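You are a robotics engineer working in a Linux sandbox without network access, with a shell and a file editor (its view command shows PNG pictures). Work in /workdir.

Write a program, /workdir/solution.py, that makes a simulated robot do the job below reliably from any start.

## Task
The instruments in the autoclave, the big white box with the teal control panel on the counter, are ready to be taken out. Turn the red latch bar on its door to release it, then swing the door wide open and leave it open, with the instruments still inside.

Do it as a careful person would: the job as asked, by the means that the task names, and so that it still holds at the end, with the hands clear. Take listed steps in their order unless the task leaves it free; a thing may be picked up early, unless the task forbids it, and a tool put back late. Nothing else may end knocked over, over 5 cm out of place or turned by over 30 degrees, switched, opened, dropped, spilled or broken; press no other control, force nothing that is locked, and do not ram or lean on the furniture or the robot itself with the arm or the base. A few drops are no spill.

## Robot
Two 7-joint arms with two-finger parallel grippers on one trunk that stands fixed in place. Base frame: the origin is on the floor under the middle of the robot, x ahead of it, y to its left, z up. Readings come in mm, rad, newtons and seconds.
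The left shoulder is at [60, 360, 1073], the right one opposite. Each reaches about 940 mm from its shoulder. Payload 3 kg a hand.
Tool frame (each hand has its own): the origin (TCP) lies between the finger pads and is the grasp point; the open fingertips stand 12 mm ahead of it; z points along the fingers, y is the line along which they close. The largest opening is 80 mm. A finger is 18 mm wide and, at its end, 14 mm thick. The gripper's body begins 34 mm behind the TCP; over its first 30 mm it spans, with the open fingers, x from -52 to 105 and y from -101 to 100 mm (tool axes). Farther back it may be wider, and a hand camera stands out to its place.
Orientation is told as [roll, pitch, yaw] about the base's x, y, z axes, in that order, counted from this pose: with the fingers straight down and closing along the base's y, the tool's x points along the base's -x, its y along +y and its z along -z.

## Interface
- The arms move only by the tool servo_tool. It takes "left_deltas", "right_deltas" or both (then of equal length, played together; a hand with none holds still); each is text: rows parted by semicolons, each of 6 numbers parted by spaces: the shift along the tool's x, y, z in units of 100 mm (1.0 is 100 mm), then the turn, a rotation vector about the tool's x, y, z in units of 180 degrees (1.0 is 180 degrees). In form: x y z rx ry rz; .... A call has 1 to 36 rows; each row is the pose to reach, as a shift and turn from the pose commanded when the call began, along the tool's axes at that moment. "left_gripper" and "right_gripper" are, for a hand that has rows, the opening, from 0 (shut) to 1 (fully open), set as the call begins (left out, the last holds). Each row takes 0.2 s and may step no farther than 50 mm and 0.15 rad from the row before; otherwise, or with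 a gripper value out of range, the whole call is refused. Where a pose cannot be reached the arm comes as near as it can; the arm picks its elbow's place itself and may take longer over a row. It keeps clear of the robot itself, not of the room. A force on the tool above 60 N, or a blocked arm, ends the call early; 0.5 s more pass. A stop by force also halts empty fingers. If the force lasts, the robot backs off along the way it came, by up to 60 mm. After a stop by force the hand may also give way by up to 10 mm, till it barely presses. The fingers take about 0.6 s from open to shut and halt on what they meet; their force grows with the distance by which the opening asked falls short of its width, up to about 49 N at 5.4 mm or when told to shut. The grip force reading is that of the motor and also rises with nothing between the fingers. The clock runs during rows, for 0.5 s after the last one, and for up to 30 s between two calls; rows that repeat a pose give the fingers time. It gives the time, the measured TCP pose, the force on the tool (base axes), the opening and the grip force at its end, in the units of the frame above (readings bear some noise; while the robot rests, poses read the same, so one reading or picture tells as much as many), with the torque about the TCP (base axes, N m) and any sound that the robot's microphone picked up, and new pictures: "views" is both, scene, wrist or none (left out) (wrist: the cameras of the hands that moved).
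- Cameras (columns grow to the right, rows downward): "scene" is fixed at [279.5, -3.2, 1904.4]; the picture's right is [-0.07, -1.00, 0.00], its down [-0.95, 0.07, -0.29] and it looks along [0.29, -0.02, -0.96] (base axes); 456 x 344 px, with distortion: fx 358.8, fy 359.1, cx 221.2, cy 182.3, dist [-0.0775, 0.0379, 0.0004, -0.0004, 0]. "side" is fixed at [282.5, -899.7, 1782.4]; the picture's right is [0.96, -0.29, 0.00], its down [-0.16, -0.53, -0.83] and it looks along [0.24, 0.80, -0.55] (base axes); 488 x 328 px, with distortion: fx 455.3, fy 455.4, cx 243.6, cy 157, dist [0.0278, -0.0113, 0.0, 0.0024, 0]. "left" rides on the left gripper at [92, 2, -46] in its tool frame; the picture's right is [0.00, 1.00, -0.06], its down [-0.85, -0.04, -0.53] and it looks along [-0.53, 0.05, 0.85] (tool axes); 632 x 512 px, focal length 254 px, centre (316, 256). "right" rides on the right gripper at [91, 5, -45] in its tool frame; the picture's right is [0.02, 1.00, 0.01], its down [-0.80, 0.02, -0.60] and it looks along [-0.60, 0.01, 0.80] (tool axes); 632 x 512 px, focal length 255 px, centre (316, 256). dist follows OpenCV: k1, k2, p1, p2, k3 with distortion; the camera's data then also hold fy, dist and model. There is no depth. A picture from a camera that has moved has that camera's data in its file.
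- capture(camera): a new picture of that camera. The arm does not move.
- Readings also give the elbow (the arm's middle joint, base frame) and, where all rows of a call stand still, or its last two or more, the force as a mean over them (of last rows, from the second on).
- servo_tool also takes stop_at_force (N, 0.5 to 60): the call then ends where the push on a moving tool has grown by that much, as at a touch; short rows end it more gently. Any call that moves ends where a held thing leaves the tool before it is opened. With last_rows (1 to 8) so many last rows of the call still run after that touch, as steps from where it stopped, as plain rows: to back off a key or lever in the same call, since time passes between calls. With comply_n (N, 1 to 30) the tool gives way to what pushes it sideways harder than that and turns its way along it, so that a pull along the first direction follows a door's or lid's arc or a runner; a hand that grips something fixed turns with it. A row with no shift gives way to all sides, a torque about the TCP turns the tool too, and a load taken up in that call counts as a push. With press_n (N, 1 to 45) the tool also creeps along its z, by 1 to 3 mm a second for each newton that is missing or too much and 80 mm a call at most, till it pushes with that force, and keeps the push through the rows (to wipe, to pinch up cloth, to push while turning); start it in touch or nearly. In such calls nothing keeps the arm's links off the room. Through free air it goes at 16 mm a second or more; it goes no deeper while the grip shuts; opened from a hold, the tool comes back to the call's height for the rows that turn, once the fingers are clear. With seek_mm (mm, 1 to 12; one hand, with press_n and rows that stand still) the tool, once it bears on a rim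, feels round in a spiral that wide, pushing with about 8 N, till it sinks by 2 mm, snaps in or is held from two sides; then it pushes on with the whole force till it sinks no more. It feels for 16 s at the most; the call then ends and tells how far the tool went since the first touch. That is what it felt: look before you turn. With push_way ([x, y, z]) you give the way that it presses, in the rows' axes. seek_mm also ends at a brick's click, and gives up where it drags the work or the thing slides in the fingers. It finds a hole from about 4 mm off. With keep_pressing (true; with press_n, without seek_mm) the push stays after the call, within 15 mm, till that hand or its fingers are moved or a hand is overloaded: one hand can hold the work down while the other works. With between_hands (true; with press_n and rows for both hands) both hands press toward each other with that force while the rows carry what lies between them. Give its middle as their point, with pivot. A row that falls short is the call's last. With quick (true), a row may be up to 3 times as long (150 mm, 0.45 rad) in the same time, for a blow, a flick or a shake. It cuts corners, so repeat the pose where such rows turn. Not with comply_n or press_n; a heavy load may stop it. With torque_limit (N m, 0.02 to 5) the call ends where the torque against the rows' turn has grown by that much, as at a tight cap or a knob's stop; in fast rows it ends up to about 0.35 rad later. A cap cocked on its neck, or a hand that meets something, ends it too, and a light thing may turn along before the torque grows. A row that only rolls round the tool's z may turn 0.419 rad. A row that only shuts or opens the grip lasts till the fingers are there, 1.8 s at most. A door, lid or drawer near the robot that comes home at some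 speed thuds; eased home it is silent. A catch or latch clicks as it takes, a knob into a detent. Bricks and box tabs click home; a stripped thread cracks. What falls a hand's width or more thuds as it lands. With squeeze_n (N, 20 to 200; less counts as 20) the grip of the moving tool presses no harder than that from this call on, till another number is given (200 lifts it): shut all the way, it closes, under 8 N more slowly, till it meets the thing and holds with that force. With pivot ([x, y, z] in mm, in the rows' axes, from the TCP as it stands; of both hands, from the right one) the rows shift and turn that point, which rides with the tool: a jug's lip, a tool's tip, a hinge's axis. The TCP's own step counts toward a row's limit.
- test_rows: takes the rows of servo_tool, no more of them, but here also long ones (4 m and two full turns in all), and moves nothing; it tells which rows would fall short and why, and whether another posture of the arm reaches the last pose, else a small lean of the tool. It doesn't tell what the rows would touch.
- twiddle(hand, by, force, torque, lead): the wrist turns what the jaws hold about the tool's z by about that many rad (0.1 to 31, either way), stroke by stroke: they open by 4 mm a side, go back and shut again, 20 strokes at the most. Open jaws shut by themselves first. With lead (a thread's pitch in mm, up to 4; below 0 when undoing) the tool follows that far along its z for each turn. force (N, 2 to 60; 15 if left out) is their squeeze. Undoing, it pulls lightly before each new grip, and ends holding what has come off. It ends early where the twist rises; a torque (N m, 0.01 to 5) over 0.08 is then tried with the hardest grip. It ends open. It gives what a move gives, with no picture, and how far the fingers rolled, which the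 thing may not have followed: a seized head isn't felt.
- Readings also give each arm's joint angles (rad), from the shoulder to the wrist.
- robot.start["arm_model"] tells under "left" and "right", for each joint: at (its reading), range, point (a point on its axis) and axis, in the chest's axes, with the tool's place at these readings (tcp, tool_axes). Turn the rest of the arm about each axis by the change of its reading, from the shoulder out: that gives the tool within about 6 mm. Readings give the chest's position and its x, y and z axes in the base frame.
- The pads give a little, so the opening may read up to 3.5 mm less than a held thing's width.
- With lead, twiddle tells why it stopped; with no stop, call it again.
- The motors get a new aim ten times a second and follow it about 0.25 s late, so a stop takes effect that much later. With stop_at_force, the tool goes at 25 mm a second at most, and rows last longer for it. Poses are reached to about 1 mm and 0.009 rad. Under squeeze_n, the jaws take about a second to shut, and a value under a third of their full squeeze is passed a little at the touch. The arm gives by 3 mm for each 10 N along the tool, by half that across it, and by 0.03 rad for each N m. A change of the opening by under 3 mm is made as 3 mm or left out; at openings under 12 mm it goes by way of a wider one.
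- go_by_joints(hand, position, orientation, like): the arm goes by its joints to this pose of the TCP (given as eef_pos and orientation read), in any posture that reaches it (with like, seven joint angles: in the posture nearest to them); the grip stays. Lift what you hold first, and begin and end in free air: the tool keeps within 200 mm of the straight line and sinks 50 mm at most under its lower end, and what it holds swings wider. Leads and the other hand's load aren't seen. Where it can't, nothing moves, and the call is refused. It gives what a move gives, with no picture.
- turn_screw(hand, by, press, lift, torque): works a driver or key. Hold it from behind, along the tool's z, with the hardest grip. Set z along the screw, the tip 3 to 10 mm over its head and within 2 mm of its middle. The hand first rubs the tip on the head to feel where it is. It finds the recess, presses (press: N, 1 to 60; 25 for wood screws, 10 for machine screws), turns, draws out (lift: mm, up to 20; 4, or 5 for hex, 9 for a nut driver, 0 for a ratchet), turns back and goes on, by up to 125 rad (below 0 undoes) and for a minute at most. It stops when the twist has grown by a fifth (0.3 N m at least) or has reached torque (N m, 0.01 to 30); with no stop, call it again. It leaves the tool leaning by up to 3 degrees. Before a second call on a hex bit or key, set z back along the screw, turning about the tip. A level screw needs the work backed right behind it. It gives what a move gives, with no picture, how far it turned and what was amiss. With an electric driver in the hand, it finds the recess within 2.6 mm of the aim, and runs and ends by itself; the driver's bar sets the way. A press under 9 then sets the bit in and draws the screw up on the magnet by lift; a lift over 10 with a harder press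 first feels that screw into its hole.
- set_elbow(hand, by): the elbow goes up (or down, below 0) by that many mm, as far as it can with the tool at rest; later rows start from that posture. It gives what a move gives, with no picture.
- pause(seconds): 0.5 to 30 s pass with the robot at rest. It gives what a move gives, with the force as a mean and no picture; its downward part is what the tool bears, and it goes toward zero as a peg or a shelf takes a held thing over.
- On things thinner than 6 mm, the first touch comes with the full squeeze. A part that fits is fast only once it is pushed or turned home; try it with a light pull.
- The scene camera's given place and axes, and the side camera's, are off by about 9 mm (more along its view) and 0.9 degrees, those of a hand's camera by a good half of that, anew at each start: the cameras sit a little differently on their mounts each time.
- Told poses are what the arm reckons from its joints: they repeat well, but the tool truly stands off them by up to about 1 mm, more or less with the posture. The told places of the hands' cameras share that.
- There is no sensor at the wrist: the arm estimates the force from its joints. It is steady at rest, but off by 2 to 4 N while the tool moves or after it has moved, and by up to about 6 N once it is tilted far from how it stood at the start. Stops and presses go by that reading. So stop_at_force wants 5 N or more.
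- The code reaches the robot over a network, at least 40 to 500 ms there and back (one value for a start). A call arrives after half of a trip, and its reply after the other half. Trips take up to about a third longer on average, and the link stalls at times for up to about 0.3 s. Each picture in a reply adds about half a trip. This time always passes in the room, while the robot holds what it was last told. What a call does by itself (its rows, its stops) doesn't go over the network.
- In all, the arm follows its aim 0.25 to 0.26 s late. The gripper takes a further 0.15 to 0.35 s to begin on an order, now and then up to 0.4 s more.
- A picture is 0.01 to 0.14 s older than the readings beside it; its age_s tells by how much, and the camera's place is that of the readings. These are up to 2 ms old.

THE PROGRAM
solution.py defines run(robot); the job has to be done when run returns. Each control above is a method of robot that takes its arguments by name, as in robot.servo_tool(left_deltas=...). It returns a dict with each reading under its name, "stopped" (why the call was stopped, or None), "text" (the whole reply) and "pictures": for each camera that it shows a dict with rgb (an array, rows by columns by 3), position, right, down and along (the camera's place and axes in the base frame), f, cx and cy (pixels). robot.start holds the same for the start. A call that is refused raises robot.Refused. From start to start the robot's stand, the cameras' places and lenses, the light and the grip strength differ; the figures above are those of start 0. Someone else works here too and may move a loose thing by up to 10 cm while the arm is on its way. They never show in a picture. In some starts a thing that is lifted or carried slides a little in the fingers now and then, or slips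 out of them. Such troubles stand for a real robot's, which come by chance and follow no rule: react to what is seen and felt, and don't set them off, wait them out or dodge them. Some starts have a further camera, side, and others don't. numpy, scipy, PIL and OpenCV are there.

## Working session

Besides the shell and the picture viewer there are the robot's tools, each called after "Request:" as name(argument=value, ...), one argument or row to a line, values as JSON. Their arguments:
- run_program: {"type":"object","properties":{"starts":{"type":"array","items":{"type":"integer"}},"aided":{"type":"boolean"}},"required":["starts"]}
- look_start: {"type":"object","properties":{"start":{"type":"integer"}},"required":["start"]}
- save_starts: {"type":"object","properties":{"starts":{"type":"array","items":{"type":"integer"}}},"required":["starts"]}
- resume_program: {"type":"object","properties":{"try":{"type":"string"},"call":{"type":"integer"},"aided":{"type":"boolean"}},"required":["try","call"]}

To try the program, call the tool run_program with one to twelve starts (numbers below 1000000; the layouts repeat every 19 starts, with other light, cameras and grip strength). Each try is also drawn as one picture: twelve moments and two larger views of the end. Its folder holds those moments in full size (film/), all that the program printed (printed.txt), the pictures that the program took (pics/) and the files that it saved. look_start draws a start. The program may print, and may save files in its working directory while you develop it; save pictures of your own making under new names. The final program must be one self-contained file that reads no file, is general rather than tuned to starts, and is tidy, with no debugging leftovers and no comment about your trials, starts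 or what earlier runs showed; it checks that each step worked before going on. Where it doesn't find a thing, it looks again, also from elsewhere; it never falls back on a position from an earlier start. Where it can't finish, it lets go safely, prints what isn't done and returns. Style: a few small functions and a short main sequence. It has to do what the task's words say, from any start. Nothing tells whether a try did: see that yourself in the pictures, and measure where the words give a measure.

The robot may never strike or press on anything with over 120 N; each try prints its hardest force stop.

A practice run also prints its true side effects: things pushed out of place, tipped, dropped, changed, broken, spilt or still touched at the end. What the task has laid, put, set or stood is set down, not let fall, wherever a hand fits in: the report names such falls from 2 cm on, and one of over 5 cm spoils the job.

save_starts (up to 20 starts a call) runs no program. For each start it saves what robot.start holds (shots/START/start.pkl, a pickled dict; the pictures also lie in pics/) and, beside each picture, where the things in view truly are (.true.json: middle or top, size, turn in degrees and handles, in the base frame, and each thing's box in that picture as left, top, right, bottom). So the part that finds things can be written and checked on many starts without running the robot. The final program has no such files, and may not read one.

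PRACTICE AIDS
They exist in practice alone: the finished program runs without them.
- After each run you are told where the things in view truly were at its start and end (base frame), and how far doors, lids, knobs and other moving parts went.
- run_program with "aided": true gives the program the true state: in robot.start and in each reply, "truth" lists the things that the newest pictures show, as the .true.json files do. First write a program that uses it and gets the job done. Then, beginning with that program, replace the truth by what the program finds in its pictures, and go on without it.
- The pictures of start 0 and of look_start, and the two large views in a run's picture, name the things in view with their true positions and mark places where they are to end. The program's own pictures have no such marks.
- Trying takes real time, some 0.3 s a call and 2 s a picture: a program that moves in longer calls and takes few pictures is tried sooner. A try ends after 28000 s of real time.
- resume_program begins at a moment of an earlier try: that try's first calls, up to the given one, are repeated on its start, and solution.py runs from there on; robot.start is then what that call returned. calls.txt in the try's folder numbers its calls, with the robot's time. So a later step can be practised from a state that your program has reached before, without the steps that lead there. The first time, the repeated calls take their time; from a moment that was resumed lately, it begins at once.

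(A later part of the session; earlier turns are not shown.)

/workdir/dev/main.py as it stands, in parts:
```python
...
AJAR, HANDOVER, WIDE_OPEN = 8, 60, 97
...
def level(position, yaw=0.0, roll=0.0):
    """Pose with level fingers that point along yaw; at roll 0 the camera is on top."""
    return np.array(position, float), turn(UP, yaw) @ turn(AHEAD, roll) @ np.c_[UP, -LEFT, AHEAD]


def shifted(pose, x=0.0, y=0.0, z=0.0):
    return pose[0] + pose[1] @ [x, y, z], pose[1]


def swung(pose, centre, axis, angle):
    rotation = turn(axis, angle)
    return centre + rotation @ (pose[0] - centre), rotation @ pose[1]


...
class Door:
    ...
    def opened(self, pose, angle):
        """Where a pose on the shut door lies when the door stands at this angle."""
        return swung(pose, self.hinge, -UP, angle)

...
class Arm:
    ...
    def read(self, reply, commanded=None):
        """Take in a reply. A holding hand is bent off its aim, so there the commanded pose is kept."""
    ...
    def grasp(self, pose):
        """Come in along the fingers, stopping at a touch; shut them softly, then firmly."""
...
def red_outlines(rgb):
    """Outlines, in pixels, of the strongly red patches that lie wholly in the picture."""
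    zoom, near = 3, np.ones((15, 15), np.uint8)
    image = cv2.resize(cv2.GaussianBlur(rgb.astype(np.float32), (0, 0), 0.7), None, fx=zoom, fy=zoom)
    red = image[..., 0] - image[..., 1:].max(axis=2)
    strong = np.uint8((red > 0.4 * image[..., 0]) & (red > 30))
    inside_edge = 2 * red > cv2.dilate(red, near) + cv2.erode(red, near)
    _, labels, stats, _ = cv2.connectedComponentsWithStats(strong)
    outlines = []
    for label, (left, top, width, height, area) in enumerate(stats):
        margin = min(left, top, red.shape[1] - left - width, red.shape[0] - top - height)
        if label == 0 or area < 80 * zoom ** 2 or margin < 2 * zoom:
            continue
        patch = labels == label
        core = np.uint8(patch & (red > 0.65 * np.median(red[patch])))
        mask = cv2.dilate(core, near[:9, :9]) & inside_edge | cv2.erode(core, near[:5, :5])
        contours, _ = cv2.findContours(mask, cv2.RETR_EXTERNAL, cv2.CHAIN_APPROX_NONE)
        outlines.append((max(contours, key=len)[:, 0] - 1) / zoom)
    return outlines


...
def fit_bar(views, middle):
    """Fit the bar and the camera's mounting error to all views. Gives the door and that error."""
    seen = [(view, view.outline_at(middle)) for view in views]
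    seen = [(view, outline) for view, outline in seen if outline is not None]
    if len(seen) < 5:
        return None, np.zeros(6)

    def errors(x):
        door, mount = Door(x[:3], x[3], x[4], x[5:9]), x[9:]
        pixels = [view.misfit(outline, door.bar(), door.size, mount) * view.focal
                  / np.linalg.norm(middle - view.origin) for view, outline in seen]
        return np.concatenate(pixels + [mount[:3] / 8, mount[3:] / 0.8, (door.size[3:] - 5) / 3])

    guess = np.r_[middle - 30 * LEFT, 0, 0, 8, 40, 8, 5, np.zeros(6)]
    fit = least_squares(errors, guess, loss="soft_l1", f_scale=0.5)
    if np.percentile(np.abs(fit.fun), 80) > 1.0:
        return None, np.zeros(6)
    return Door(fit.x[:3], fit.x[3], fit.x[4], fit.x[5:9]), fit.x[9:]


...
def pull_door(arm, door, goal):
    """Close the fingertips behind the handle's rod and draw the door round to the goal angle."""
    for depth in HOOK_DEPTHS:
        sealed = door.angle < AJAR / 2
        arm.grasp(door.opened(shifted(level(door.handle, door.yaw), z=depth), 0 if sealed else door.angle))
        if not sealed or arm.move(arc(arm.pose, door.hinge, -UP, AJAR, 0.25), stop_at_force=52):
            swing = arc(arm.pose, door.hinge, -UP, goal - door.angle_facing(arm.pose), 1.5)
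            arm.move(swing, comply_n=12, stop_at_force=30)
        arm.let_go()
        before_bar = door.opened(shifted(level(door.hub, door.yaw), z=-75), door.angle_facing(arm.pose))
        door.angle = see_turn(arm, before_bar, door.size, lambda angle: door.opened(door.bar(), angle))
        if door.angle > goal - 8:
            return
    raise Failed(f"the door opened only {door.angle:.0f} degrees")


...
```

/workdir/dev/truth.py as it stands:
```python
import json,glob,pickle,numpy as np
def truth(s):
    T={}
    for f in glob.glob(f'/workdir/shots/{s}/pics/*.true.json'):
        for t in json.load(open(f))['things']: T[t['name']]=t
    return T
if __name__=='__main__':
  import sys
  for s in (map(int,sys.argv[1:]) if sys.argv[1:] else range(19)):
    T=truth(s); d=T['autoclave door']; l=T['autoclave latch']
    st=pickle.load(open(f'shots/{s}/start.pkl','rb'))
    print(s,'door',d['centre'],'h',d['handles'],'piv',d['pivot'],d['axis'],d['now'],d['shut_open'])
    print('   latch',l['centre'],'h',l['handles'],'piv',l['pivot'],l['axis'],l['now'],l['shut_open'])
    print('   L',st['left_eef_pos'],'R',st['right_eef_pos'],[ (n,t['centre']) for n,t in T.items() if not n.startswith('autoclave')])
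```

View /workdir/dev/t.png

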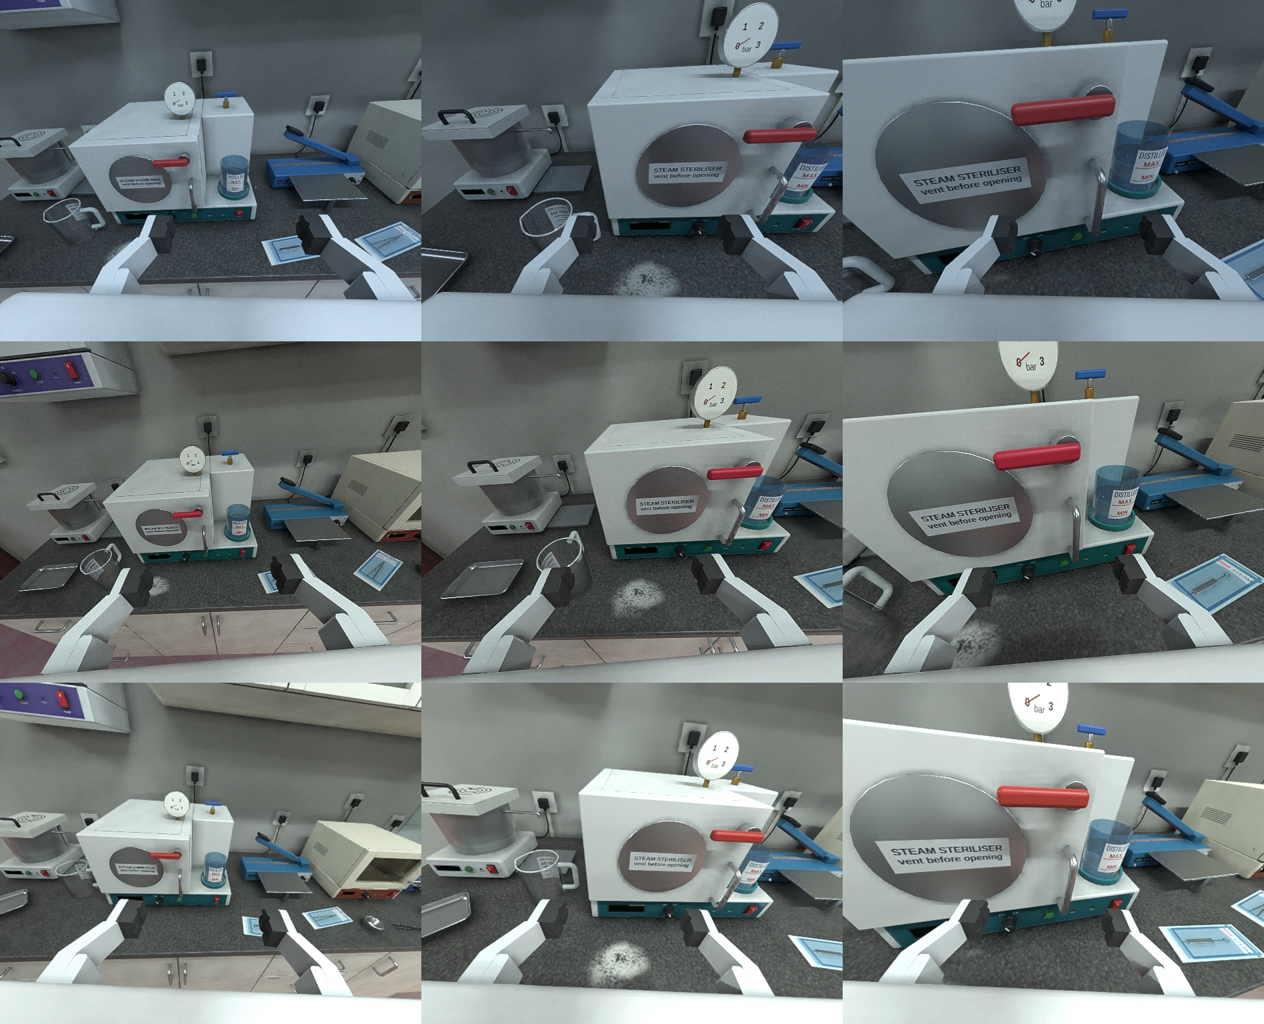

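```bash
cd /workdir/dev; python3 - <<'EOF'
s=open('main.py').read()
a='''    image = cv2.resize(cv2.GaussianBlur(rgb.astype(np.float32), (0, 0), 0.7), None, fx=zoom, fy=zoom)
'''
b='''    balanced = np.float32(180.0 * rgb / np.maximum(np.percentile(rgb, 85, axis=(0, 1)), 1))
    image = cv2.resize(cv2.GaussianBlur(balanced, (0, 0), 0.7), None, fx=zoom, fy=zoom)
'''
assert a in s
open('main.py','w').write(s.replace(a,b))
EOF
sed -i "s/^K={/K={'none':{},/" off2.py; time python3 off2.py 010 012 014
```

```text
none    fail [] max [ 3.4  2.3  1.5  2.2  5.0  4.4  4.9  2.8]
dark    fail [] max [ 3.4  2.3  1.5  2.2  4.2  4.4  4.2  2.8]
bright  fail [] max [ 3.5  2.4  1.6  2.1  4.0  4.2  4.9  2.9]
warm    fail [] max [ 3.4  2.3  1.5  2.2  4.2  4.4  4.9  2.8]
cold    fail [] max [ 3.5  2.3  1.5  2.2  4.1  3.7  4.8  2.8]
pale    fail [] max [ 3.5  2.4  1.3  1.7  4.7  3.8  4.8  2.3]
deep    fail [] max [ 3.6  2.2  1.8  3.1  3.3  3.3  4.7  2.9]
blur    fail [] max [ 3.6  2.4  1.6  2.4  3.1  3.0  2.9  2.2]
noise   fail [] max [ 3.6  2.7  1.5  1.8  4.0  4.0  3.9  2.8]
desat   fail [27] max [ 3.5  2.3  1.3  2.4  6.4  4.2  4.7  2.8]
real	3m29.346s
user	6m16.305s
sys	0m34.444s
```

```bash
cd /workdir/dev; python3 off1.py 009 010 012 014; cd ../runs; for d in 014_*; do echo == $d; grep -E 'stopped|>' $d/log.txt | sed -e 's/ q \[[^]]*\]//' | cut -c1-170; done
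```

```text
009_start19      hub [-0.1 -0.0  0.0] yaw  0.49 tilt  0.14 hinge [ 1.8 -0.7] handle [ 0.4 -0.0 15.5] n 7 mount [-0.9  3.1 -1.9]
009_start20      hub [ 0.2 -0.1  1.4] yaw  1.91 tilt  0.20 hinge [-1.1 -0.3] handle [-0.5  1.0 14.6] n 7 mount [-2.8 -1.2 -0.1]
009_start21      hub [ 0.6 -1.2  0.1] yaw  0.15 tilt  0.14 hinge [ 0.5 -2.7] handle [ 0.2 -1.1 15.8] n 7 mount [ 5.2  1.3  1.4]
009_start22      hub [ 0.1 -0.3 -0.1] yaw  0.83 tilt  0.12 hinge [ 1.0 -1.1] handle [-2.1 -0.3 14.4] n 7 mount [-3.2  0.1 12.1]
009_start23      hub [ 0.2 -1.1  0.2] yaw  1.01 tilt  0.11 hinge [ 1.2 -2.0] handle [-3.1 -2.4 15.7] n 7 mount [ 4.5 -3.7 -5.7]
009_start25      hub [-0.6 -0.1  0.7] yaw  0.68 tilt  0.00 hinge [-2.4 -1.1] handle [  1.1   0.2  14.9] n 7 mount [-1.8  5.8  3.3]
009_start27      hub [-0.7  0.0  1.4] yaw  1.18 tilt  0.45 hinge [-1.9 -0.8] handle [  2.7   0.5  16.2] n 7 mount [ -1.5   5.2 -14.4]
009_start30      hub [ 0.3  0.5  0.7] yaw  0.86 tilt  0.00 hinge [ 0.1  0.4] handle [-0.2  0.1 17.2] n 7 mount [ 2.0 -1.8 -6.7]
010_start10      hub [-0.5 -0.4 -0.1] yaw  0.36 tilt -0.14 hinge [-0.0 -1.4] handle [-0.8 -0.9 15.8] n 7 mount [-4.0 -2.4  4.4]
010_start23      hub [ 0.1 -1.2  0.3] yaw  1.49 tilt  0.27 hinge [ 1.7 -0.8] handle [-3.3 -2.0 15.3] n 7 mount [ 4.8 -3.6 -6.6]
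010_start27      hub [-0.5 -0.4  1.5] yaw  1.40 tilt  0.48 hinge [-3.4 -1.1] handle [ 3.6 -0.6 15.9] n 7 mount [ -1.3   5.2 -15.2]
010_start9       hub [-1.5  1.0  1.4] yaw  0.55 tilt  0.25 hinge [-0.2  2.0] handle [-4.9  1.3 14.7] n 7 mount [ 1.2  0.3  3.1]
012_start0       hub [ 0.2 -0.0 -0.0] yaw  1.22 tilt  0.37 hinge [ 0.6 -1.1] handle [-0.4  0.1 16.3] n 7 mount [-0.5  0.7 10.5]
012_start1       hub [-0.7 -0.6  0.5] yaw  0.34 tilt -0.14 hinge [ 1.3 -0.1] handle [-0.8 -1.4 14.1] n 7 mount [  0.5  -1.0 -11.3]
012_start2       hub [-0.5  0.5 -0.3] yaw  1.40 tilt  0.44 hinge [ 0.3  1.1] handle [-0.6  0.6 15.8] n 7 mount [ -0.3   0.4 -13.4]
012_start3       hub [-0.0 -0.0  0.5] yaw  0.79 tilt  0.07 hinge [-1.1  0.0] handle [ 1.1 -0.1 14.6] n 7 mount [ 1.3 -1.1 -2.4]
012_start5       hub [-0.6 -0.5  0.8] yaw  1.23 tilt  0.35 hinge [ 0.6  0.0] handle [-2.0 -0.9 15.1] n 7 mount [-2.2 -0.3  0.6]
012_start6       hub [ 0.3 -0.2  1.1] yaw  1.19 tilt  0.05 hinge [-0.9 -1.1] handle [-1.4 -0.0 15.3] n 7 mount [ 3.6 -5.6  8.4]
012_start7       hub [-0.2  0.6  1.3] yaw  0.73 tilt  0.14 hinge [-0.6  0.7] handle [-1.4  0.4 16.7] n 7 mount [ 3.5 -4.3 -9.4]
012_start9       hub [-0.7  0.4  1.4] yaw  0.48 tilt  0.28 hinge [ 2.9  2.9] handle [-0.9  1.9 13.8] n 7 mount [ 1.1  0.5  4.0]
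014_start49      hub [ 1.5 -1.2  0.3] yaw  1.10 tilt  0.32 hinge [ 5.0 -0.3] handle [-0.5 -1.1 16.3] n 7 mount [-1.9 -2.4 14.9]
014_start50      hub [ 0.3  0.5  0.0] yaw  0.38 tilt  0.06 hinge [ 3.4  0.2] handle [-1.2 -0.0 16.1] n 7 mount [-2.4  0.5  7.3]
014_start51      hub [ 0.2 -0.4  1.4] yaw  2.17 tilt  0.63 hinge [-1.3 -1.2] handle [-2.2  0.4 16.4] n 7 mount [ 0.9 -5.1 -6.5]
014_start52      hub [ 0.3 -0.0 -0.1] yaw  0.35 tilt -0.15 hinge [ 2.2  0.6] handle [ 1.6 -0.2 14.2] n 7 mount [  0.8  -1.4 -16.0]
014_start53      hub [ 0.6  0.4 -0.4] yaw  1.89 tilt  0.48 hinge [ 1.2  0.7] handle [-1.2 -0.2 14.4] n 7 mount [-0.4 -3.0 -2.8]
014_start54      hub [-0.4 -0.4  0.6] yaw  0.74 tilt  0.21 hinge [-1.7 -2.1] handle [-1.7 -1.3 14.4] n 7 mount [ 6.8 -0.7 -8.3]
014_start55      hub [ 3.4 -2.3 -0.7] yaw  1.89 tilt  0.21 hinge [-2.7 -4.4] handle [-0.0 -2.8 15.6] n 7 mount [  1.6  -7.8 -10.1]
014_start56      hub [ 1.1  0.3  0.9] yaw  1.71 tilt  0.44 hinge [ 0.8 -0.9] handle [-1.0  0.8 17.2] n 7 mount [-2.9 -0.6 -4.9]
== 014_start49
R turn_latch n20 t 51.9 [779.9, -48.8, 1235.0] yaw 5.5 F [1, 2, -21] gap 18.9 stopped in row 19 (right hand): the force on the tool changed by as much as was asked
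== 014_start50
R turn_latch n20 t 50.2 [812.2, -103.2, 1268.6] yaw 2.5 F [3, 6, -20] gap 18.5 stopped in row 18 (right hand): the force on the tool changed by as much as was asked
== 014_start51
R turn_latch n20 t 53.1 [755.9, -102.5, 1266.4] yaw 5.8 F [0, 8, -22] gap 18.4 stopped in row 18 (right hand): the force on the tool changed by as much as was asked
== 014_start52
R turn_latch n20 t 59.0 [810.1, -110.3, 1110.8] yaw -0.0 F [6, 4, -8] gap 18.1 stopped in row 20 (right hand): the force on the tool changed by as much as was asked
L pull_door/grasp/grip n3 t 123.9 [610.9, 12.3, 962.8] yaw -59.2 F [0, 3, 2] gap 0.0 stopped in row 3 (left hand): the held thing left the tool
== 014_start53
R turn_latch n20 t 50.0 [796.5, -52.8, 1113.1] yaw 5.3 F [1, 8, -14] gap 18.1 stopped in row 20 (right hand): the force on the tool changed by as much as was asked
== 014_start54
R turn_latch n20 t 47.3 [756.5, -55.8, 1140.4] yaw 5.2 F [3, 3, -2] gap 16.6 stopped in row 15 (right hand): the force on the tool changed by as much as was asked
== 014_start55
R turn_latch n20 t 48.1 [801.0, -56.7, 1219.4] yaw 5.5 F [5, 4, -18] gap 17.6 stopped in row 16 (right hand): the force on the tool changed by as much as was asked
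== 014_start56
R turn_latch n20 t 48.3 [753.1, -85.4, 1276.8] yaw 6.4 F [7, 8, -4] gap 19.0 stopped in row 19 (right hand): the force on the tool changed by as much as was asked
    > right hand out of reach, approached as far as the arm can: row 1 (row 1: the arm can't take that pose from this posture; short by 0.0 mm and 0.07 rad)
```

```bash
cd /workdir; cat dev/main.py dev/debug_tail.py > solution.py; cat >> solution.py <<'EOF'
# forced misses, to exercise the retries
HOOK_DEPTHS = (-25, 25, 21)
_n = {'match': 0, 'fit': 0}
_match, _fit = match_bar, fit_bar
def match_bar(a, b):
    _n['match'] += 1
    return _match(a, b) if _n['match'] > 7 else None
def fit_bar(v, m):
    _n['fit'] += 1
    return _fit(v, m) if _n['fit'] > 2 else (None, np.zeros(6))
EOF
```

```text
(no output)
```

Request:
run_program(
  starts=[0,14],
)

```text
start 0: the program ran to its end; ended at 210 s after 104 calls; force stops 0; side effects: none; picture: runs/015_start0/film.png
truly, at the start (base frame, mm): autoclave door middle [782.0, -17.0, 1119.0], turned to 0.0 degrees (shut 0.0, open 100.0); autoclave latch middle [740.0, -118.0, 1196.0], turned to -0.0 degrees (shut 0.0, open 80.0); distilled-water jug middle [807.0, 297.0, 971.0], turned 139.0 degrees; autoclave switch middle [761.0, -287.0, 960.0], turned to -9.0 degrees (shut -9.0, open 9.0); autoclave tank middle [846.0, -280.0, 1053.0], turned -93.0 degrees; curette pouch middle [647.0, -443.0, 913.0], turned 180.0 degrees; autoclave start key middle [769.0, -136.0, 960.0], slid to -0.0 (shut 0.0, open 3.0); autoclave programme dial middle [766.0, -58.0, 956.0], turned to -30.0 degrees (shut -30.0, open 30.0)
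truly, at the end (base frame, mm): autoclave door middle [614.0, 151.0, 1119.0], turned to 95.8 degrees (shut 0.0, open 100.0); autoclave latch middle [502.0, 205.0, 1215.0], turned to 80.0 degrees (shut 0.0, open 80.0); curette pouch middle [647.0, -443.0, 913.0], turned 180.0 degrees; clean instrument tray middle [748.0, 558.0, 919.0], turned 132.0 degrees; autoclave switch middle [761.0, -287.0, 960.0], turned to -9.0 degrees (shut -9.0, open 9.0)
truly, parts that move: autoclave door turns from 0 (shut) to 100 (open) degrees: 0 at the start, 0 to 95.8 on the way, 95.8 at the end; autoclave latch turns from 0 (shut) to 80 (open) degrees: -0 at the start, -0 to 80 on the way, 80 at the end; autoclave switch turns from -9 (shut) to 9 (open) degrees: -9 at the start, -9 to -9 on the way, -9 at the end; autoclave start key slides from 0 (shut) to 3 (open) mm: -0 at the start, -0 to -0 on the way, -0 at the end; autoclave programme dial turns from -30 (shut) to 30 (open) degrees: -30 at the start, -30 to -30 on the way, -30 at the end; steam vent valve turns from 0 (shut) to 90 (open) degrees: 0 at the start, 0 to 0 on the way, 0 at the end
Done: latch turned 80 degrees, door open 94 degrees.
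seen [79.9, -1.0, 58.0, 56.1, 94.2] pictures 25

start 14: the program ran to its end; ended at 231 s after 104 calls; force stops 0; side effects: none; picture: runs/015_start14/film.png
truly, at the start (base frame, mm): autoclave door middle [851.0, -11.0, 993.0], turned to 0.0 degrees (shut 0.0, open 100.0); autoclave latch middle [817.0, -101.0, 1062.0], turned to -0.0 degrees (shut 0.0, open 80.0); distilled-water jug middle [813.0, 183.0, 864.0], turned 163.0 degrees; autoclave switch middle [842.0, -251.0, 853.0], turned to -9.0 degrees (shut -9.0, open 9.0); autoclave tank middle [917.0, -241.0, 935.0], turned -90.0 degrees; curette pouch middle [796.0, -423.0, 811.0], turned 171.0 degrees; clean instrument tray middle [801.0, 475.0, 816.0], turned 95.0 degrees; autoclave start key middle [843.0, -117.0, 852.0], slid to -0.0 (shut 0.0, open 3.0); autoclave programme dial middle [838.0, -48.0, 849.0], turned to -30.0 degrees (shut -30.0, open 30.0)
truly, at the end (base frame, mm): autoclave door middle [696.0, 126.0, 993.0], turned to 93.7 degrees (shut 0.0, open 100.0); autoclave latch middle [594.0, 167.0, 1079.0], turned to 80.0 degrees (shut 0.0, open 80.0)
truly, parts that move: autoclave door turns from 0 (shut) to 100 (open) degrees: 0 at the start, 0 to 93.7 on the way, 93.7 at the end; autoclave latch turns from 0 (shut) to 80 (open) degrees: -0 at the start, -0 to 80 on the way, 80 at the end; autoclave switch turns from -9 (shut) to 9 (open) degrees: -9 at the start, -9 to -9 on the way, -9 at the end; autoclave start key slides from 0 (shut) to 3 (open) mm: -0 at the start, -0 to -0 on the way, -0 at the end; autoclave programme dial turns from -30 (shut) to 30 (open) degrees: -30 at the start, -30 to -30 on the way, -30 at the end; steam vent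 valve turns from 0 (shut) to 90 (open) degrees: 0 at the start, 0 to 0 on the way, 0 at the end; distiller switch turns from -9 (shut) to 9 (open) degrees: -9 at the start, -9 to -9 on the way, -9 at the end; distiller start key slides from 0 (shut) to 3 (open) mm: -0 at the start, -0 to -0 on the way, -0 at the end
Done: latch turned 80 degrees, door open 94 degrees.
seen [80.0, -0.9, 60.0, 59.0, 93.9] pictures 25
```

```bash
cd /workdir; python3 - <<'EOF'
s=open('dev/main.py').read()
def rep(a,b):
    global s
    assert s.count(a)==1,a
    s=s.replace(a,b)
rep('''def shifted(pose, x=0.0, y=0.0, z=0.0):
''','''def shifted(pose, x=0.0, y=0.0, z=0.0):
    """The pose moved along its own axes."""
''')
rep('''def swung(pose, centre, axis, angle):
''','''def swung(pose, centre, axis, angle):
    """The pose turned about an axis through the centre."""
''')
rep('''    """Close the fingertips behind the handle's rod and draw the door round to the goal angle."""
''','''    """Close the fingertips behind the handle's rod, ease the door off its catch and draw it round."""
''')
rep('''    """Fit the bar and the camera's mounting error to all views. Gives the door and that error."""
''','''    """Fit the bar and the camera's mounting error to all views. Gives the door, or None, and that error."""
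''')
rep('''        sealed = door.angle < AJAR / 2
        arm.grasp(door.opened(shifted(level(door.handle, door.yaw), z=depth), 0 if sealed else door.angle))
        if not sealed or''','''        caught = door.angle < AJAR / 2
        arm.grasp(door.opened(shifted(level(door.handle, door.yaw), z=depth), 0 if caught else door.angle))
        if not caught or''')
open('dev/main.py','w').write(s)
EOF
cp dev/main.py solution.py; python3 -m pyflakes solution.py 2>/dev/null; python3 -c "import solution"; awk 'length>120' solution.py; wc -l solution.py; grep -n -E 'open\(|pickle|truth|_log' solution.py; sed -n '/the job$/,$p' solution.py
```

```text
387 solution.py
# ---------------------------------------------------------------- the job

def turn_latch(arm, door):
    """Take the bar near its tip and turn it up to its stop."""
    axis = turn(UP, door.yaw) @ AHEAD
    level_bar = swung(door.bar(), door.hub, axis, -door.tilt)
    for _ in range(3):
        arm.grasp(shifted(level(door.hub, door.yaw, door.tilt - 90), x=1.75 * door.size[1] - 15))
        holding = arm.gap > door.size[2]
        if holding and arm.move(arc(arm.pose, door.hub, axis, LATCH_FREE - door.tilt, 4)):
            arm.move(arc(arm.pose, door.hub, axis, 20, 1), stop_at_force=18)
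        arm.let_go()
        door.tilt = see_turn(arm, shifted(level(door.hub, door.yaw), z=-85), door.size,
                             lambda tilt: swung(level_bar, door.hub, axis, tilt))
        if door.tilt > LATCH_FREE:
            return
    raise Failed(f"the latch bar turned only {door.tilt:.0f} degrees")


def pull_door(arm, door, goal):
    """Close the fingertips behind the handle's rod, ease the door off its catch and draw it round."""
    for depth in HOOK_DEPTHS:
        caught = door.angle < AJAR / 2
        arm.grasp(door.opened(shifted(level(door.handle, door.yaw), z=depth), 0 if caught else door.angle))
        if not caught or arm.move(arc(arm.pose, door.hinge, -UP, AJAR, 0.25), stop_at_force=52):
            swing = arc(arm.pose, door.hinge, -UP, goal - door.angle_facing(arm.pose), 1.5)
            arm.move(swing, comply_n=12, stop_at_force=30)
        arm.let_go()
        before_bar = door.opened(shifted(level(door.hub, door.yaw), z=-75), door.angle_facing(arm.pose))
        door.angle = see_turn(arm, before_bar, door.size, lambda angle: door.opened(door.bar(), angle))
        if door.angle > goal - 8:
            return
    raise Failed(f"the door opened only {door.angle:.0f} degrees")


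def run(robot):
    left, right = Arm(robot, "left"), Arm(robot, "right")
    left_rest, right_rest = level((430, 480, 1180), -80), level((380, -330, 1180), -60)
    undone = "the latch is not released and the door is not open"
    try:
        left.make_level(left_rest)
        right.make_level(level(SEARCH_PLACES[0]))
        door = survey(right)
        turn_latch(right, door)
        undone = "the door is not wide open"
        pull_door(right, door, HANDOVER)
        right.travel(shifted(right.pose, y=170), right_rest)    # round the door's free edge
        pull_door(left, door, WIDE_OPEN)
        undone = "the left hand is not drawn back"
        left.travel(left_rest)
        print(f"Done: latch turned {door.tilt:.0f} degrees, door open {door.angle:.0f} degrees.")
    except (Failed, robot.Refused) as reason:
        print(f"Not done: {undone} ({reason}).")
        for arm in (left, right):
            if arm.shut:
                arm.let_go()
```

Request:
run_program(
  starts=[5700,7601,11404,20905,38007,47508,57009,76010,95012,133014,285016,570018],
)

```text
start 5700: the program ran to its end; ended at 119 s after 55 calls; force stops 0; side effects: none; picture: runs/016_start5700/film.png
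truly, at the start (base frame, mm): autoclave door middle [782.0, -17.0, 1119.0], turned to 0.0 degrees (shut 0.0, open 100.0); autoclave latch middle [740.0, -118.0, 1196.0], turned to -0.0 degrees (shut 0.0, open 80.0); autoclave switch middle [761.0, -287.0, 960.0], turned to -9.0 degrees (shut -9.0, open 9.0); autoclave tank middle [846.0, -280.0, 1053.0], turned -93.0 degrees; autoclave start key middle [769.0, -136.0, 960.0], slid to -0.0 (shut 0.0, open 3.0); distilled-water jug middle [807.0, 297.0, 971.0], turned 139.0 degrees; autoclave programme dial middle [766.0, -58.0, 956.0], turned to -30.0 degrees (shut -30.0, open 30.0); curette pouch middle [647.0, -443.0, 913.0], turned 180.0 degrees
truly, at the end (base frame, mm): autoclave door middle [614.0, 155.0, 1119.0], turned to 97.4 degrees (shut 0.0, open 100.0); autoclave latch middle [504.0, 213.0, 1215.0], turned to 80.0 degrees (shut 0.0, open 80.0); curette pouch middle [647.0, -443.0, 913.0], turned 180.0 degrees; clean instrument tray middle [748.0, 558.0, 919.0], turned 132.0 degrees; autoclave switch middle [761.0, -287.0, 960.0], turned to -9.0 degrees (shut -9.0, open 9.0)
truly, parts that move: autoclave door turns from 0 (shut) to 100 (open) degrees: 0 at the start, 0 to 97.4 on the way, 97.4 at the end; autoclave latch turns from 0 (shut) to 80 (open) degrees: -0 at the start, -0 to 80 on the way, 80 at the end; autoclave switch turns from -9 (shut) to 9 (open) degrees: -9 at the start, -9 to -9 on the way, -9 at the end; autoclave start key slides from 0 (shut) to 3 (open) mm: -0 at the start, -0 to -0 on the way, -0 at the end; autoclave programme dial turns from -30 (shut) to 30 (open) degrees: -30 at the start, -30 to -30 on the way, -30 at the end; steam vent valve turns from 0 (shut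) to 90 (open) degrees: 0 at the start, 0 to 0 on the way, 0 at the end
Done: latch turned 80 degrees, door open 97 degrees.

start 7601: the program ran to its end; ended at 122 s after 55 calls; force stops 0; side effects: none; picture: runs/016_start7601/film.png
truly, at the start (base frame, mm): autoclave door middle [827.0, 37.0, 991.0], turned to 0.0 degrees (shut 0.0, open 100.0); autoclave latch middle [800.0, -56.0, 1059.0], turned to -0.0 degrees (shut 0.0, open 80.0); autoclave switch middle [836.0, -203.0, 850.0], turned to -9.0 degrees (shut -9.0, open 9.0); autoclave tank middle [910.0, -188.0, 932.0], turned -86.0 degrees; autoclave start key middle [828.0, -69.0, 850.0], slid to -0.0 (shut 0.0, open 3.0); curette pouch middle [767.0, -387.0, 808.0], turned 176.0 degrees; autoclave programme dial middle [817.0, 0.0, 847.0], turned to -30.0 degrees (shut -30.0, open 30.0)
truly, at the end (base frame, mm): autoclave door middle [662.0, 167.0, 991.0], turned to 95.3 degrees (shut 0.0, open 100.0); autoclave latch middle [558.0, 202.0, 1076.0], turned to 80.0 degrees (shut 0.0, open 80.0)
truly, parts that move: autoclave door turns from 0 (shut) to 100 (open) degrees: 0 at the start, 0 to 95.3 on the way, 95.3 at the end; autoclave latch turns from 0 (shut) to 80 (open) degrees: -0 at the start, -0 to 80 on the way, 80 at the end; autoclave switch turns from -9 (shut) to 9 (open) degrees: -9 at the start, -9 to -9 on the way, -9 at the end; autoclave start key slides from 0 (shut) to 3 (open) mm: -0 at the start, -0 to -0 on the way, -0 at the end; autoclave programme dial turns from -30 (shut) to 30 (open) degrees: -30 at the start, -30 to -30 on the way, -30 at the end; steam vent valve turns from 0 (shut) to 90 (open) degrees: 0 at the start, 0 to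 0 on the way, 0 at the end; ultraviolet cabinet switch turns from -9 (shut) to 9 (open) degrees: -9 at the start, -9 to -9 on the way, -9 at the end; distiller switch turns from -9 (shut) to 9 (open) degrees: -9 at the start, -9 to -9 on the way, -9 at the end
Done: latch turned 80 degrees, door open 96 degrees.

start 11404: the program ran to its end; ended at 116 s after 55 calls; force stops 0; side effects: none; picture: runs/016_start11404/film.png
truly, at the start (base frame, mm): autoclave door middle [838.0, -67.0, 1019.0], turned to 0.0 degrees (shut 0.0, open 100.0); autoclave latch middle [799.0, -156.0, 1088.0], turned to -0.0 degrees (shut 0.0, open 80.0); curette pouch middle [728.0, -411.0, 835.0], turned 168.0 degrees; autoclave switch middle [816.0, -307.0, 878.0], turned to -9.0 degrees (shut -9.0, open 9.0); autoclave tank middle [891.0, -302.0, 960.0], turned -94.0 degrees
truly, at the end (base frame, mm): autoclave door middle [691.0, 89.0, 1019.0], turned to 97.9 degrees (shut 0.0, open 100.0); autoclave latch middle [594.0, 143.0, 1105.0], turned to 80.0 degrees (shut 0.0, open 80.0)
truly, parts that move: autoclave door turns from 0 (shut) to 100 (open) degrees: 0 at the start, 0 to 97.9 on the way, 97.9 at the end; autoclave latch turns from 0 (shut) to 80 (open) degrees: -0 at the start, -0 to 80 on the way, 80 at the end; autoclave switch turns from -9 (shut) to 9 (open) degrees: -9 at the start, -9 to -9 on the way, -9 at the end; autoclave start key slides from 0 (shut) to 3 (open) mm: -0 at the start, -0 to -0 on the way, -0 at the end; autoclave programme dial turns from -30 (shut) to 30 (open) degrees: -30 at the start, -30 to -30 on the way, -30 at the end; steam vent valve turns from 0 (shut) to 90 (open) degrees: 0 at the start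, 0 to 0 on the way, 0 at the end; distiller switch turns from -9 (shut) to 9 (open) degrees: -9 at the start, -9 to -9 on the way, -9 at the end
Done: latch turned 80 degrees, door open 95 degrees.

start 20905: the program ran to its end; ended at 121 s after 55 calls; force stops 0; side effects: none; picture: runs/016_start20905/film.png
truly, at the start (base frame, mm): autoclave door middle [831.0, 87.0, 1039.0], turned to 0.0 degrees (shut 0.0, open 100.0); distilled-water jug middle [770.0, 342.0, 906.0], turned 119.0 degrees; autoclave latch middle [807.0, -11.0, 1110.0], turned to -0.0 degrees (shut 0.0, open 80.0); clean instrument tray middle [734.0, 576.0, 856.0], turned 72.0 degrees; autoclave programme dial middle [822.0, 47.0, 890.0], turned to -30.0 degrees (shut -30.0, open 30.0); ultraviolet cabinet timer middle [942.0, 435.0, 1422.0], turned to -60.0 degrees (shut -60.0, open 60.0); ultraviolet cabinet switch middle [965.0, 270.0, 1426.0], turned to -9.0 degrees (shut -9.0, open 9.0); distiller switch middle [901.0, 540.0, 891.0], turned to -9.0 degrees (shut -9.0, open 9.0)
truly, at the end (base frame, mm): autoclave door middle [655.0, 214.0, 1039.0], turned to 95.7 degrees (shut 0.0, open 100.0); autoclave latch middle [546.0, 248.0, 1127.0], turned to 80.0 degrees (shut 0.0, open 80.0)
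truly, parts that move: autoclave door turns from 0 (shut) to 100 (open) degrees: 0 at the start, 0 to 95.7 on the way, 95.7 at the end; autoclave latch turns from 0 (shut) to 80 (open) degrees: -0 at the start, -0 to 80 on the way, 80 at the end; autoclave programme dial turns from -30 (shut) to 30 (open) degrees: -30 at the start, -30 to -30 on the way, -30 at the end; ultraviolet cabinet timer turns from -60 (shut) to 60 (open) degrees: -60 at the start, -60 to -60 on the way, -60 at the end; ultraviolet cabinet switch turns from -9 (shut) to 9 (open) degrees: -9 at the start, -9 to -9 on the way, -9 at the end; distiller switch turns from -9 (shut) to 9 (open) degrees: -9 at the start, -9 to -9 on the way, -9 at the end; autoclave start key slides from 0 (shut) to 3 (open) mm: -0 at the start, -0 to -0 on the way, -0 at the end; autoclave switch turns from -9 (shut) to 9 (open) degrees: -9 at the start, -9 to -9 on the way, -9 at the end
Done: latch turned 80 degrees, door open 94 degrees.

start 38007: the program ran to its end; ended at 128 s after 55 calls; force stops 0; side effects: none; picture: runs/016_start38007/film.png
truly, at the start (base frame, mm): autoclave door middle [815.0, 14.0, 1109.0], turned to 0.0 degrees (shut 0.0, open 100.0); autoclave latch middle [781.0, -89.0, 1186.0], turned to -0.0 degrees (shut 0.0, open 80.0); distilled-water jug middle [767.0, 233.0, 964.0], turned 68.0 degrees
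truly, at the end (base frame, mm): autoclave door middle [636.0, 170.0, 1109.0], turned to 96.6 degrees (shut 0.0, open 100.0); autoclave latch middle [522.0, 217.0, 1205.0], turned to 80.0 degrees (shut 0.0, open 80.0); clean instrument tray middle [745.0, 474.0, 912.0], turned 142.0 degrees
truly, parts that move: autoclave door turns from 0 (shut) to 100 (open) degrees: 0 at the start, 0 to 96.6 on the way, 96.6 at the end; autoclave latch turns from 0 (shut) to 80 (open) degrees: -0 at the start, -0 to 80 on the way, 80 at the end; autoclave start key slides from 0 (shut) to 3 (open) mm: -0 at the start, -0 to -0 on the way, -0 at the end; autoclave programme dial turns from -30 (shut) to 30 (open) degrees: -30 at the start, -30 to -30 on the way, -30 at the end; autoclave switch turns from -9 (shut) to 9 (open) degrees: -9 at the start, -9 to -9 on the way, -9 at the end; steam vent valve turns from 0 (shut) to 90 (open) degrees: 0 at the start, 0 to 0 on the way, 0 at the end
Done: latch turned 80 degrees, door open 96 degrees.

start 47508: the program ran to its end; ended at 124 s after 55 calls; force stops 0; side effects: none; picture: runs/016_start47508/film.png
truly, at the start (base frame, mm): autoclave door middle [810.0, 50.0, 1019.0], turned to 0.0 degrees (shut 0.0, open 100.0); autoclave latch middle [779.0, -45.0, 1089.0], turned to -0.0 degrees (shut 0.0, open 80.0); curette pouch middle [728.0, -353.0, 831.0], turned -170.0 degrees; autoclave switch middle [810.0, -198.0, 874.0], turned to -9.0 degrees (shut -9.0, open 9.0); distilled-water jug middle [777.0, 276.0, 886.0], turned 100.0 degrees; autoclave tank middle [887.0, -185.0, 959.0], turned -88.0 degrees; autoclave start key middle [806.0, -60.0, 874.0], slid to -0.0 (shut 0.0, open 3.0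)
truly, at the end (base frame, mm): autoclave door middle [645.0, 190.0, 1019.0], turned to 95.7 degrees (shut 0.0, open 100.0); autoclave latch middle [540.0, 231.0, 1107.0], turned to 80.0 degrees (shut 0.0, open 80.0)
truly, parts that move: autoclave door turns from 0 (shut) to 100 (open) degrees: 0 at the start, 0 to 95.7 on the way, 95.7 at the end; autoclave latch turns from 0 (shut) to 80 (open) degrees: -0 at the start, -0 to 80 on the way, 80 at the end; autoclave switch turns from -9 (shut) to 9 (open) degrees: -9 at the start, -9 to -9 on the way, -9 at the end; autoclave start key slides from 0 (shut) to 3 (open) mm: -0 at the start, -0 to -0 on the way, -0 at the end; autoclave programme dial turns from -30 (shut) to 30 (open) degrees: -30 at the start, -30 to -30 on the way, -30 at the end; steam vent valve turns from 0 (shut) to 90 (open) degrees: 0 at the start, 0 to 0 on the way, 0 at the end; ultraviolet cabinet switch turns from -9 (shut) to 9 (open) degrees: -9 at the start, -9 to -9 on the way, -9 at the end; distiller switch turns from -9 (shut) to 9 (open) degrees: -9 at the start, -9 to -9 on the way, -9 at the end
Done: latch turned 80 degrees, door open 96 degrees.

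start 57009: the program ran to its end; ended at 129 s after 55 calls; force stops 0; side effects: none; picture: runs/016_start57009/film.png
truly, at the start (base frame, mm): autoclave door middle [817.0, -18.0, 994.0], turned to 0.0 degrees (shut 0.0, open 100.0); distilled-water jug middle [791.0, 206.0, 868.0], turned 176.0 degrees; autoclave latch middle [780.0, -106.0, 1062.0], turned to -0.0 degrees (shut 0.0, open 80.0); curette pouch middle [719.0, -386.0, 813.0], turned -173.0 degrees; autoclave switch middle [798.0, -255.0, 855.0], turned to -9.0 degrees (shut -9.0, open 9.0); autoclave tank middle [872.0, -249.0, 937.0], turned -93.0 degrees; ultraviolet cabinet switch middle [970.0, 142.0, 1369.0], turned to -9.0 degrees (shut -9.0, open 9.0); autoclave programme dial middle [803.0, -54.0, 852.0], turned to -30.0 degrees (shut -30.0, open 30.0); ultraviolet cabinet start key middle [976.0, 233.0, 1369.0], slid to -0.0 (shut 0.0, open 3.0); ultraviolet cabinet timer middle [974.0, 302.0, 1366.0], turned to -60.0 degrees (shut -60.0, open 60.0); autoclave start key middle [805.0, -122.0, 855.0], slid to -0.0 (shut 0.0, open 3.0)
truly, at the end (base frame, mm): autoclave door middle [670.0, 133.0, 994.0], turned to 97.2 degrees (shut 0.0, open 100.0); autoclave latch middle [573.0, 184.0, 1079.0], turned to 80.0 degrees (shut 0.0, open 80.0)
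truly, parts that move: autoclave door turns from 0 (shut) to 100 (open) degrees: 0 at the start, 0 to 97.2 on the way, 97.2 at the end; autoclave latch turns from 0 (shut) to 80 (open) degrees: -0 at the start, -0 to 80 on the way, 80 at the end; autoclave switch turns from -9 (shut) to 9 (open) degrees: -9 at the start, -9 to -9 on the way, -9 at the end; ultraviolet cabinet switch turns from -9 (shut) to 9 (open) degrees: -9 at the start, -9 to -9 on the way, -9 at the end; autoclave programme dial turns from -30 (shut) to 30 (open) degrees: -30 at the start, -30 to -30 on the way, -30 at the end; ultraviolet cabinet start key slides from 0 (shut) to 3 (open) mm: -0 at the start, -0 to -0 on the way, -0 at the end; ultraviolet cabinet timer turns from -60 (shut) to 60 (open) degrees: -60 at the start, -60 to -60 on the way, -60 at the end; autoclave start key slides from 0 (shut) to 3 (open) mm: -0 at the start, -0 to -0 on the way, -0 at the end
Done: latch turned 80 degrees, door open 96 degrees.

start 76010: the program ran to its end; ended at 120 s after 55 calls; force stops 0; side effects: none; picture: runs/016_start76010/film.png
truly, at the start (base frame, mm): autoclave door middle [868.0, -63.0, 1129.0], turned to 0.0 degrees (shut 0.0, open 100.0); autoclave latch middle [824.0, -162.0, 1206.0], turned to -0.0 degrees (shut 0.0, open 80.0); distilled-water jug middle [936.0, 186.0, 982.0], turned 129.0 degrees
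truly, at the end (base frame, mm): autoclave door middle [705.0, 110.0, 1129.0], turned to 96.0 degrees (shut 0.0, open 100.0); autoclave latch middle [595.0, 168.0, 1225.0], turned to 80.0 degrees (shut 0.0, open 80.0)
truly, parts that move: autoclave door turns from 0 (shut) to 100 (open) degrees: 0 at the start, 0 to 96 on the way, 96 at the end; autoclave latch turns from 0 (shut) to 80 (open) degrees: -0 at the start, -0 to 80 on the way, 80 at the end; autoclave start key slides from 0 (shut) to 3 (open) mm: -0 at the start, -0 to -0 on the way, -0 at the end; autoclave programme dial turns from -30 (shut) to 30 (open) degrees: -30 at the start, -30 to -30 on the way, -30 at the end; autoclave switch turns from -9 (shut) to 9 (open) degrees: -9 at the start, -9 to -9 on the way, -9 at the end; steam vent valve turns from 0 (shut) to 90 (open) degrees: 0 at the start, 0 to 0 on the way, 0 at the end
Done: latch turned 80 degrees, door open 96 degrees.

start 95012: the program ran to its end; ended at 139 s after 55 calls; force stops 0; side effects: none; picture: runs/016_start95012/film.png
truly, at the start (base frame, mm): autoclave door middle [852.0, 10.0, 1133.0], turned to 0.0 degrees (shut 0.0, open 100.0); autoclave latch middle [819.0, -94.0, 1210.0], turned to -0.0 degrees (shut 0.0, open 80.0); distilled-water jug middle [837.0, 301.0, 986.0], turned 148.0 degrees
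truly, at the end (base frame, mm): autoclave door middle [672.0, 165.0, 1133.0], turned to 96.7 degrees (shut 0.0, open 100.0); autoclave latch middle [557.0, 212.0, 1229.0], turned to 80.0 degrees (shut 0.0, open 80.0); clean instrument tray middle [740.0, 494.0, 933.0], turned 81.0 degrees
truly, parts that move: autoclave door turns from 0 (shut) to 100 (open) degrees: 0 at the start, 0 to 96.7 on the way, 96.7 at the end; autoclave latch turns from 0 (shut) to 80 (open) degrees: -0 at the start, -0 to 80 on the way, 80 at the end; autoclave start key slides from 0 (shut) to 3 (open) mm: -0 at the start, -0 to -0 on the way, -0 at the end; autoclave programme dial turns from -30 (shut) to 30 (open) degrees: -30 at the start, -30 to -30 on the way, -30 at the end; autoclave switch turns from -9 (shut) to 9 (open) degrees: -9 at the start, -9 to -9 on the way, -9 at the end; steam vent valve turns from 0 (shut) to 90 (open) degrees: 0 at the start, 0 to 0 on the way, 0 at the end; ultraviolet cabinet switch turns from -9 (shut) to 9 (open) degrees: -9 at the start, -9 to -9 on the way, -9 at the end
Done: latch turned 80 degrees, door open 97 degrees.

start 133014: the program ran to its end; ended at 116 s after 55 calls; force stops 0; side effects: none; picture: runs/016_start133014/film.png
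truly, at the start (base frame, mm): autoclave door middle [851.0, -11.0, 993.0], turned to 0.0 degrees (shut 0.0, open 100.0); distilled-water jug middle [813.0, 183.0, 864.0], turned 163.0 degrees; autoclave latch middle [817.0, -102.0, 1062.0], turned to -0.0 degrees (shut 0.0, open 80.0); ultraviolet cabinet switch middle [998.0, 156.0, 1371.0], turned to -9.0 degrees (shut -9.0, open 9.0); ultraviolet cabinet timer middle [994.0, 318.0, 1368.0], turned to -60.0 degrees (shut -60.0, open 60.0)
truly, at the end (base frame, mm): autoclave door middle [696.0, 132.0, 993.0], turned to 96.3 degrees (shut 0.0, open 100.0); autoclave latch middle [596.0, 177.0, 1079.0], turned to 80.0 degrees (shut 0.0, open 80.0)
truly, parts that move: autoclave door turns from 0 (shut) to 100 (open) degrees: 0 at the start, 0 to 96.3 on the way, 96.3 at the end; autoclave latch turns from 0 (shut) to 80 (open) degrees: -0 at the start, -0 to 80 on the way, 80 at the end; ultraviolet cabinet switch turns from -9 (shut) to 9 (open) degrees: -9 at the start, -9 to -9 on the way, -9 at the end; ultraviolet cabinet timer turns from -60 (shut) to 60 (open) degrees: -60 at the start, -60 to -60 on the way, -60 at the end; autoclave programme dial turns from -30 (shut) to 30 (open) degrees: -30 at the start, -30 to -30 on the way, -30 at the end; autoclave start key slides from 0 (shut) to 3 (open) mm: -0 at the start, -0 to -0 on the way, -0 at the end; autoclave switch turns from -9 (shut) to 9 (open) degrees: -9 at the start, -9 to -9 on the way, -9 at the end; steam vent valve turns from 0 (shut) to 90 (open) degrees: 0 at the start, 0 to 0 on the way, 0 at the end
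Done: latch turned 80 degrees, door open 96 degrees.

start 285016: the program ran to its end; ended at 121 s after 55 calls; force stops 0; side effects: none; picture: runs/016_start285016/film.png
truly, at the start (base frame, mm): autoclave door middle [789.0, 50.0, 1019.0], turned to 0.0 degrees (shut 0.0, open 100.0); autoclave latch middle [763.0, -46.0, 1089.0], turned to -0.0 degrees (shut 0.0, open 80.0); distilled-water jug middle [823.0, 273.0, 888.0], turned 140.0 degrees; autoclave switch middle [802.0, -196.0, 875.0], turned to -9.0 degrees (shut -9.0, open 9.0); autoclave tank middle [878.0, -179.0, 959.0], turned -85.0 degrees; autoclave start key middle [791.0, -59.0, 874.0], slid to -0.0 (shut 0.0, open 3.0); autoclave programme dial middle [779.0, 11.0, 872.0], turned to -30.0 degrees (shut -30.0, open 30.0); curette pouch middle [756.0, -344.0, 832.0], turned -162.0 degrees; distiller switch middle [869.0, 494.0, 873.0], turned to -9.0 degrees (shut -9.0, open 9.0); ultraviolet cabinet switch middle [924.0, 235.0, 1407.0], turned to -9.0 degrees (shut -9.0, open 9.0); steam vent valve middle [1016.0, -153.0, 1167.0], turned to 0.0 degrees (shut 0.0, open 90.0); clean instrument tray middle [674.0, 591.0, 837.0], turned 124.0 degrees
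truly, at the end (base frame, mm): autoclave door middle [618.0, 181.0, 1019.0], turned to 95.6 degrees (shut 0.0, open 100.0); autoclave latch middle [510.0, 216.0, 1107.0], turned to 80.0 degrees (shut 0.0, open 80.0); clean instrument tray middle [674.0, 591.0, 837.0], turned 124.0 degrees
truly, parts that move: autoclave door turns from 0 (shut) to 100 (open) degrees: 0 at the start, 0 to 95.6 on the way, 95.6 at the end; autoclave latch turns from 0 (shut) to 80 (open) degrees: -0 at the start, -0 to 80 on the way, 80 at the end; autoclave switch turns from -9 (shut) to 9 (open) degrees: -9 at the start, -9 to -9 on the way, -9 at the end; autoclave start key slides from 0 (shut) to 3 (open) mm: -0 at the start, -0 to -0 on the way, -0 at the end; autoclave programme dial turns from -30 (shut) to 30 (open) degrees: -30 at the start, -30 to -30 on the way, -30 at the end; distiller switch turns from -9 (shut) to 9 (open) degrees: -9 at the start, -9 to -9 on the way, -9 at the end; ultraviolet cabinet switch turns from -9 (shut) to 9 (open) degrees: -9 at the start, -9 to -9 on the way, -9 at the end; steam vent valve turns from 0 (shut) to 90 (open) degrees: 0 at the start, 0 to 0 on the way, 0 at the end
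Done: latch turned 80 degrees, door open 97 degrees.

start 570018: the program ran to its end; ended at 124 s after 55 calls; force stops 0; side effects: none; picture: runs/016_start570018/film.png
truly, at the start (base frame, mm): autoclave door middle [787.0, 32.0, 1139.0], turned to 0.0 degrees (shut 0.0, open 100.0); autoclave latch middle [760.0, -75.0, 1218.0], turned to -0.0 degrees (shut 0.0, open 80.0); distilled-water jug middle [743.0, 311.0, 991.0], turned 74.0 degrees; autoclave programme dial middle [777.0, -11.0, 975.0], turned to -30.0 degrees (shut -30.0, open 30.0)
truly, at the end (base frame, mm): autoclave door middle [595.0, 176.0, 1139.0], turned to 96.0 degrees (shut 0.0, open 100.0); autoclave latch middle [474.0, 215.0, 1237.0], turned to 80.0 degrees (shut 0.0, open 80.0); clean instrument tray middle [706.0, 581.0, 937.0], turned 87.0 degrees; distilled-water jug middle [743.0, 311.0, 991.0], turned 74.0 degrees
truly, parts that move: autoclave door turns from 0 (shut) to 100 (open) degrees: 0 at the start, 0 to 96 on the way, 96 at the end; autoclave latch turns from 0 (shut) to 80 (open) degrees: -0 at the start, -0 to 80 on the way, 80 at the end; autoclave programme dial turns from -30 (shut) to 30 (open) degrees: -30 at the start, -30 to -30 on the way, -30 at the end; autoclave start key slides from 0 (shut) to 3 (open) mm: -0 at the start, -0 to -0 on the way, -0 at the end; autoclave switch turns from -9 (shut) to 9 (open) degrees: -9 at the start, -9 to -9 on the way, -9 at the end; steam vent valve turns from 0 (shut) to 90 (open) degrees: 0 at the start, 0 to 0 on the way, 0 at the end
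Done: latch turned 80 degrees, door open 98 degrees.
```

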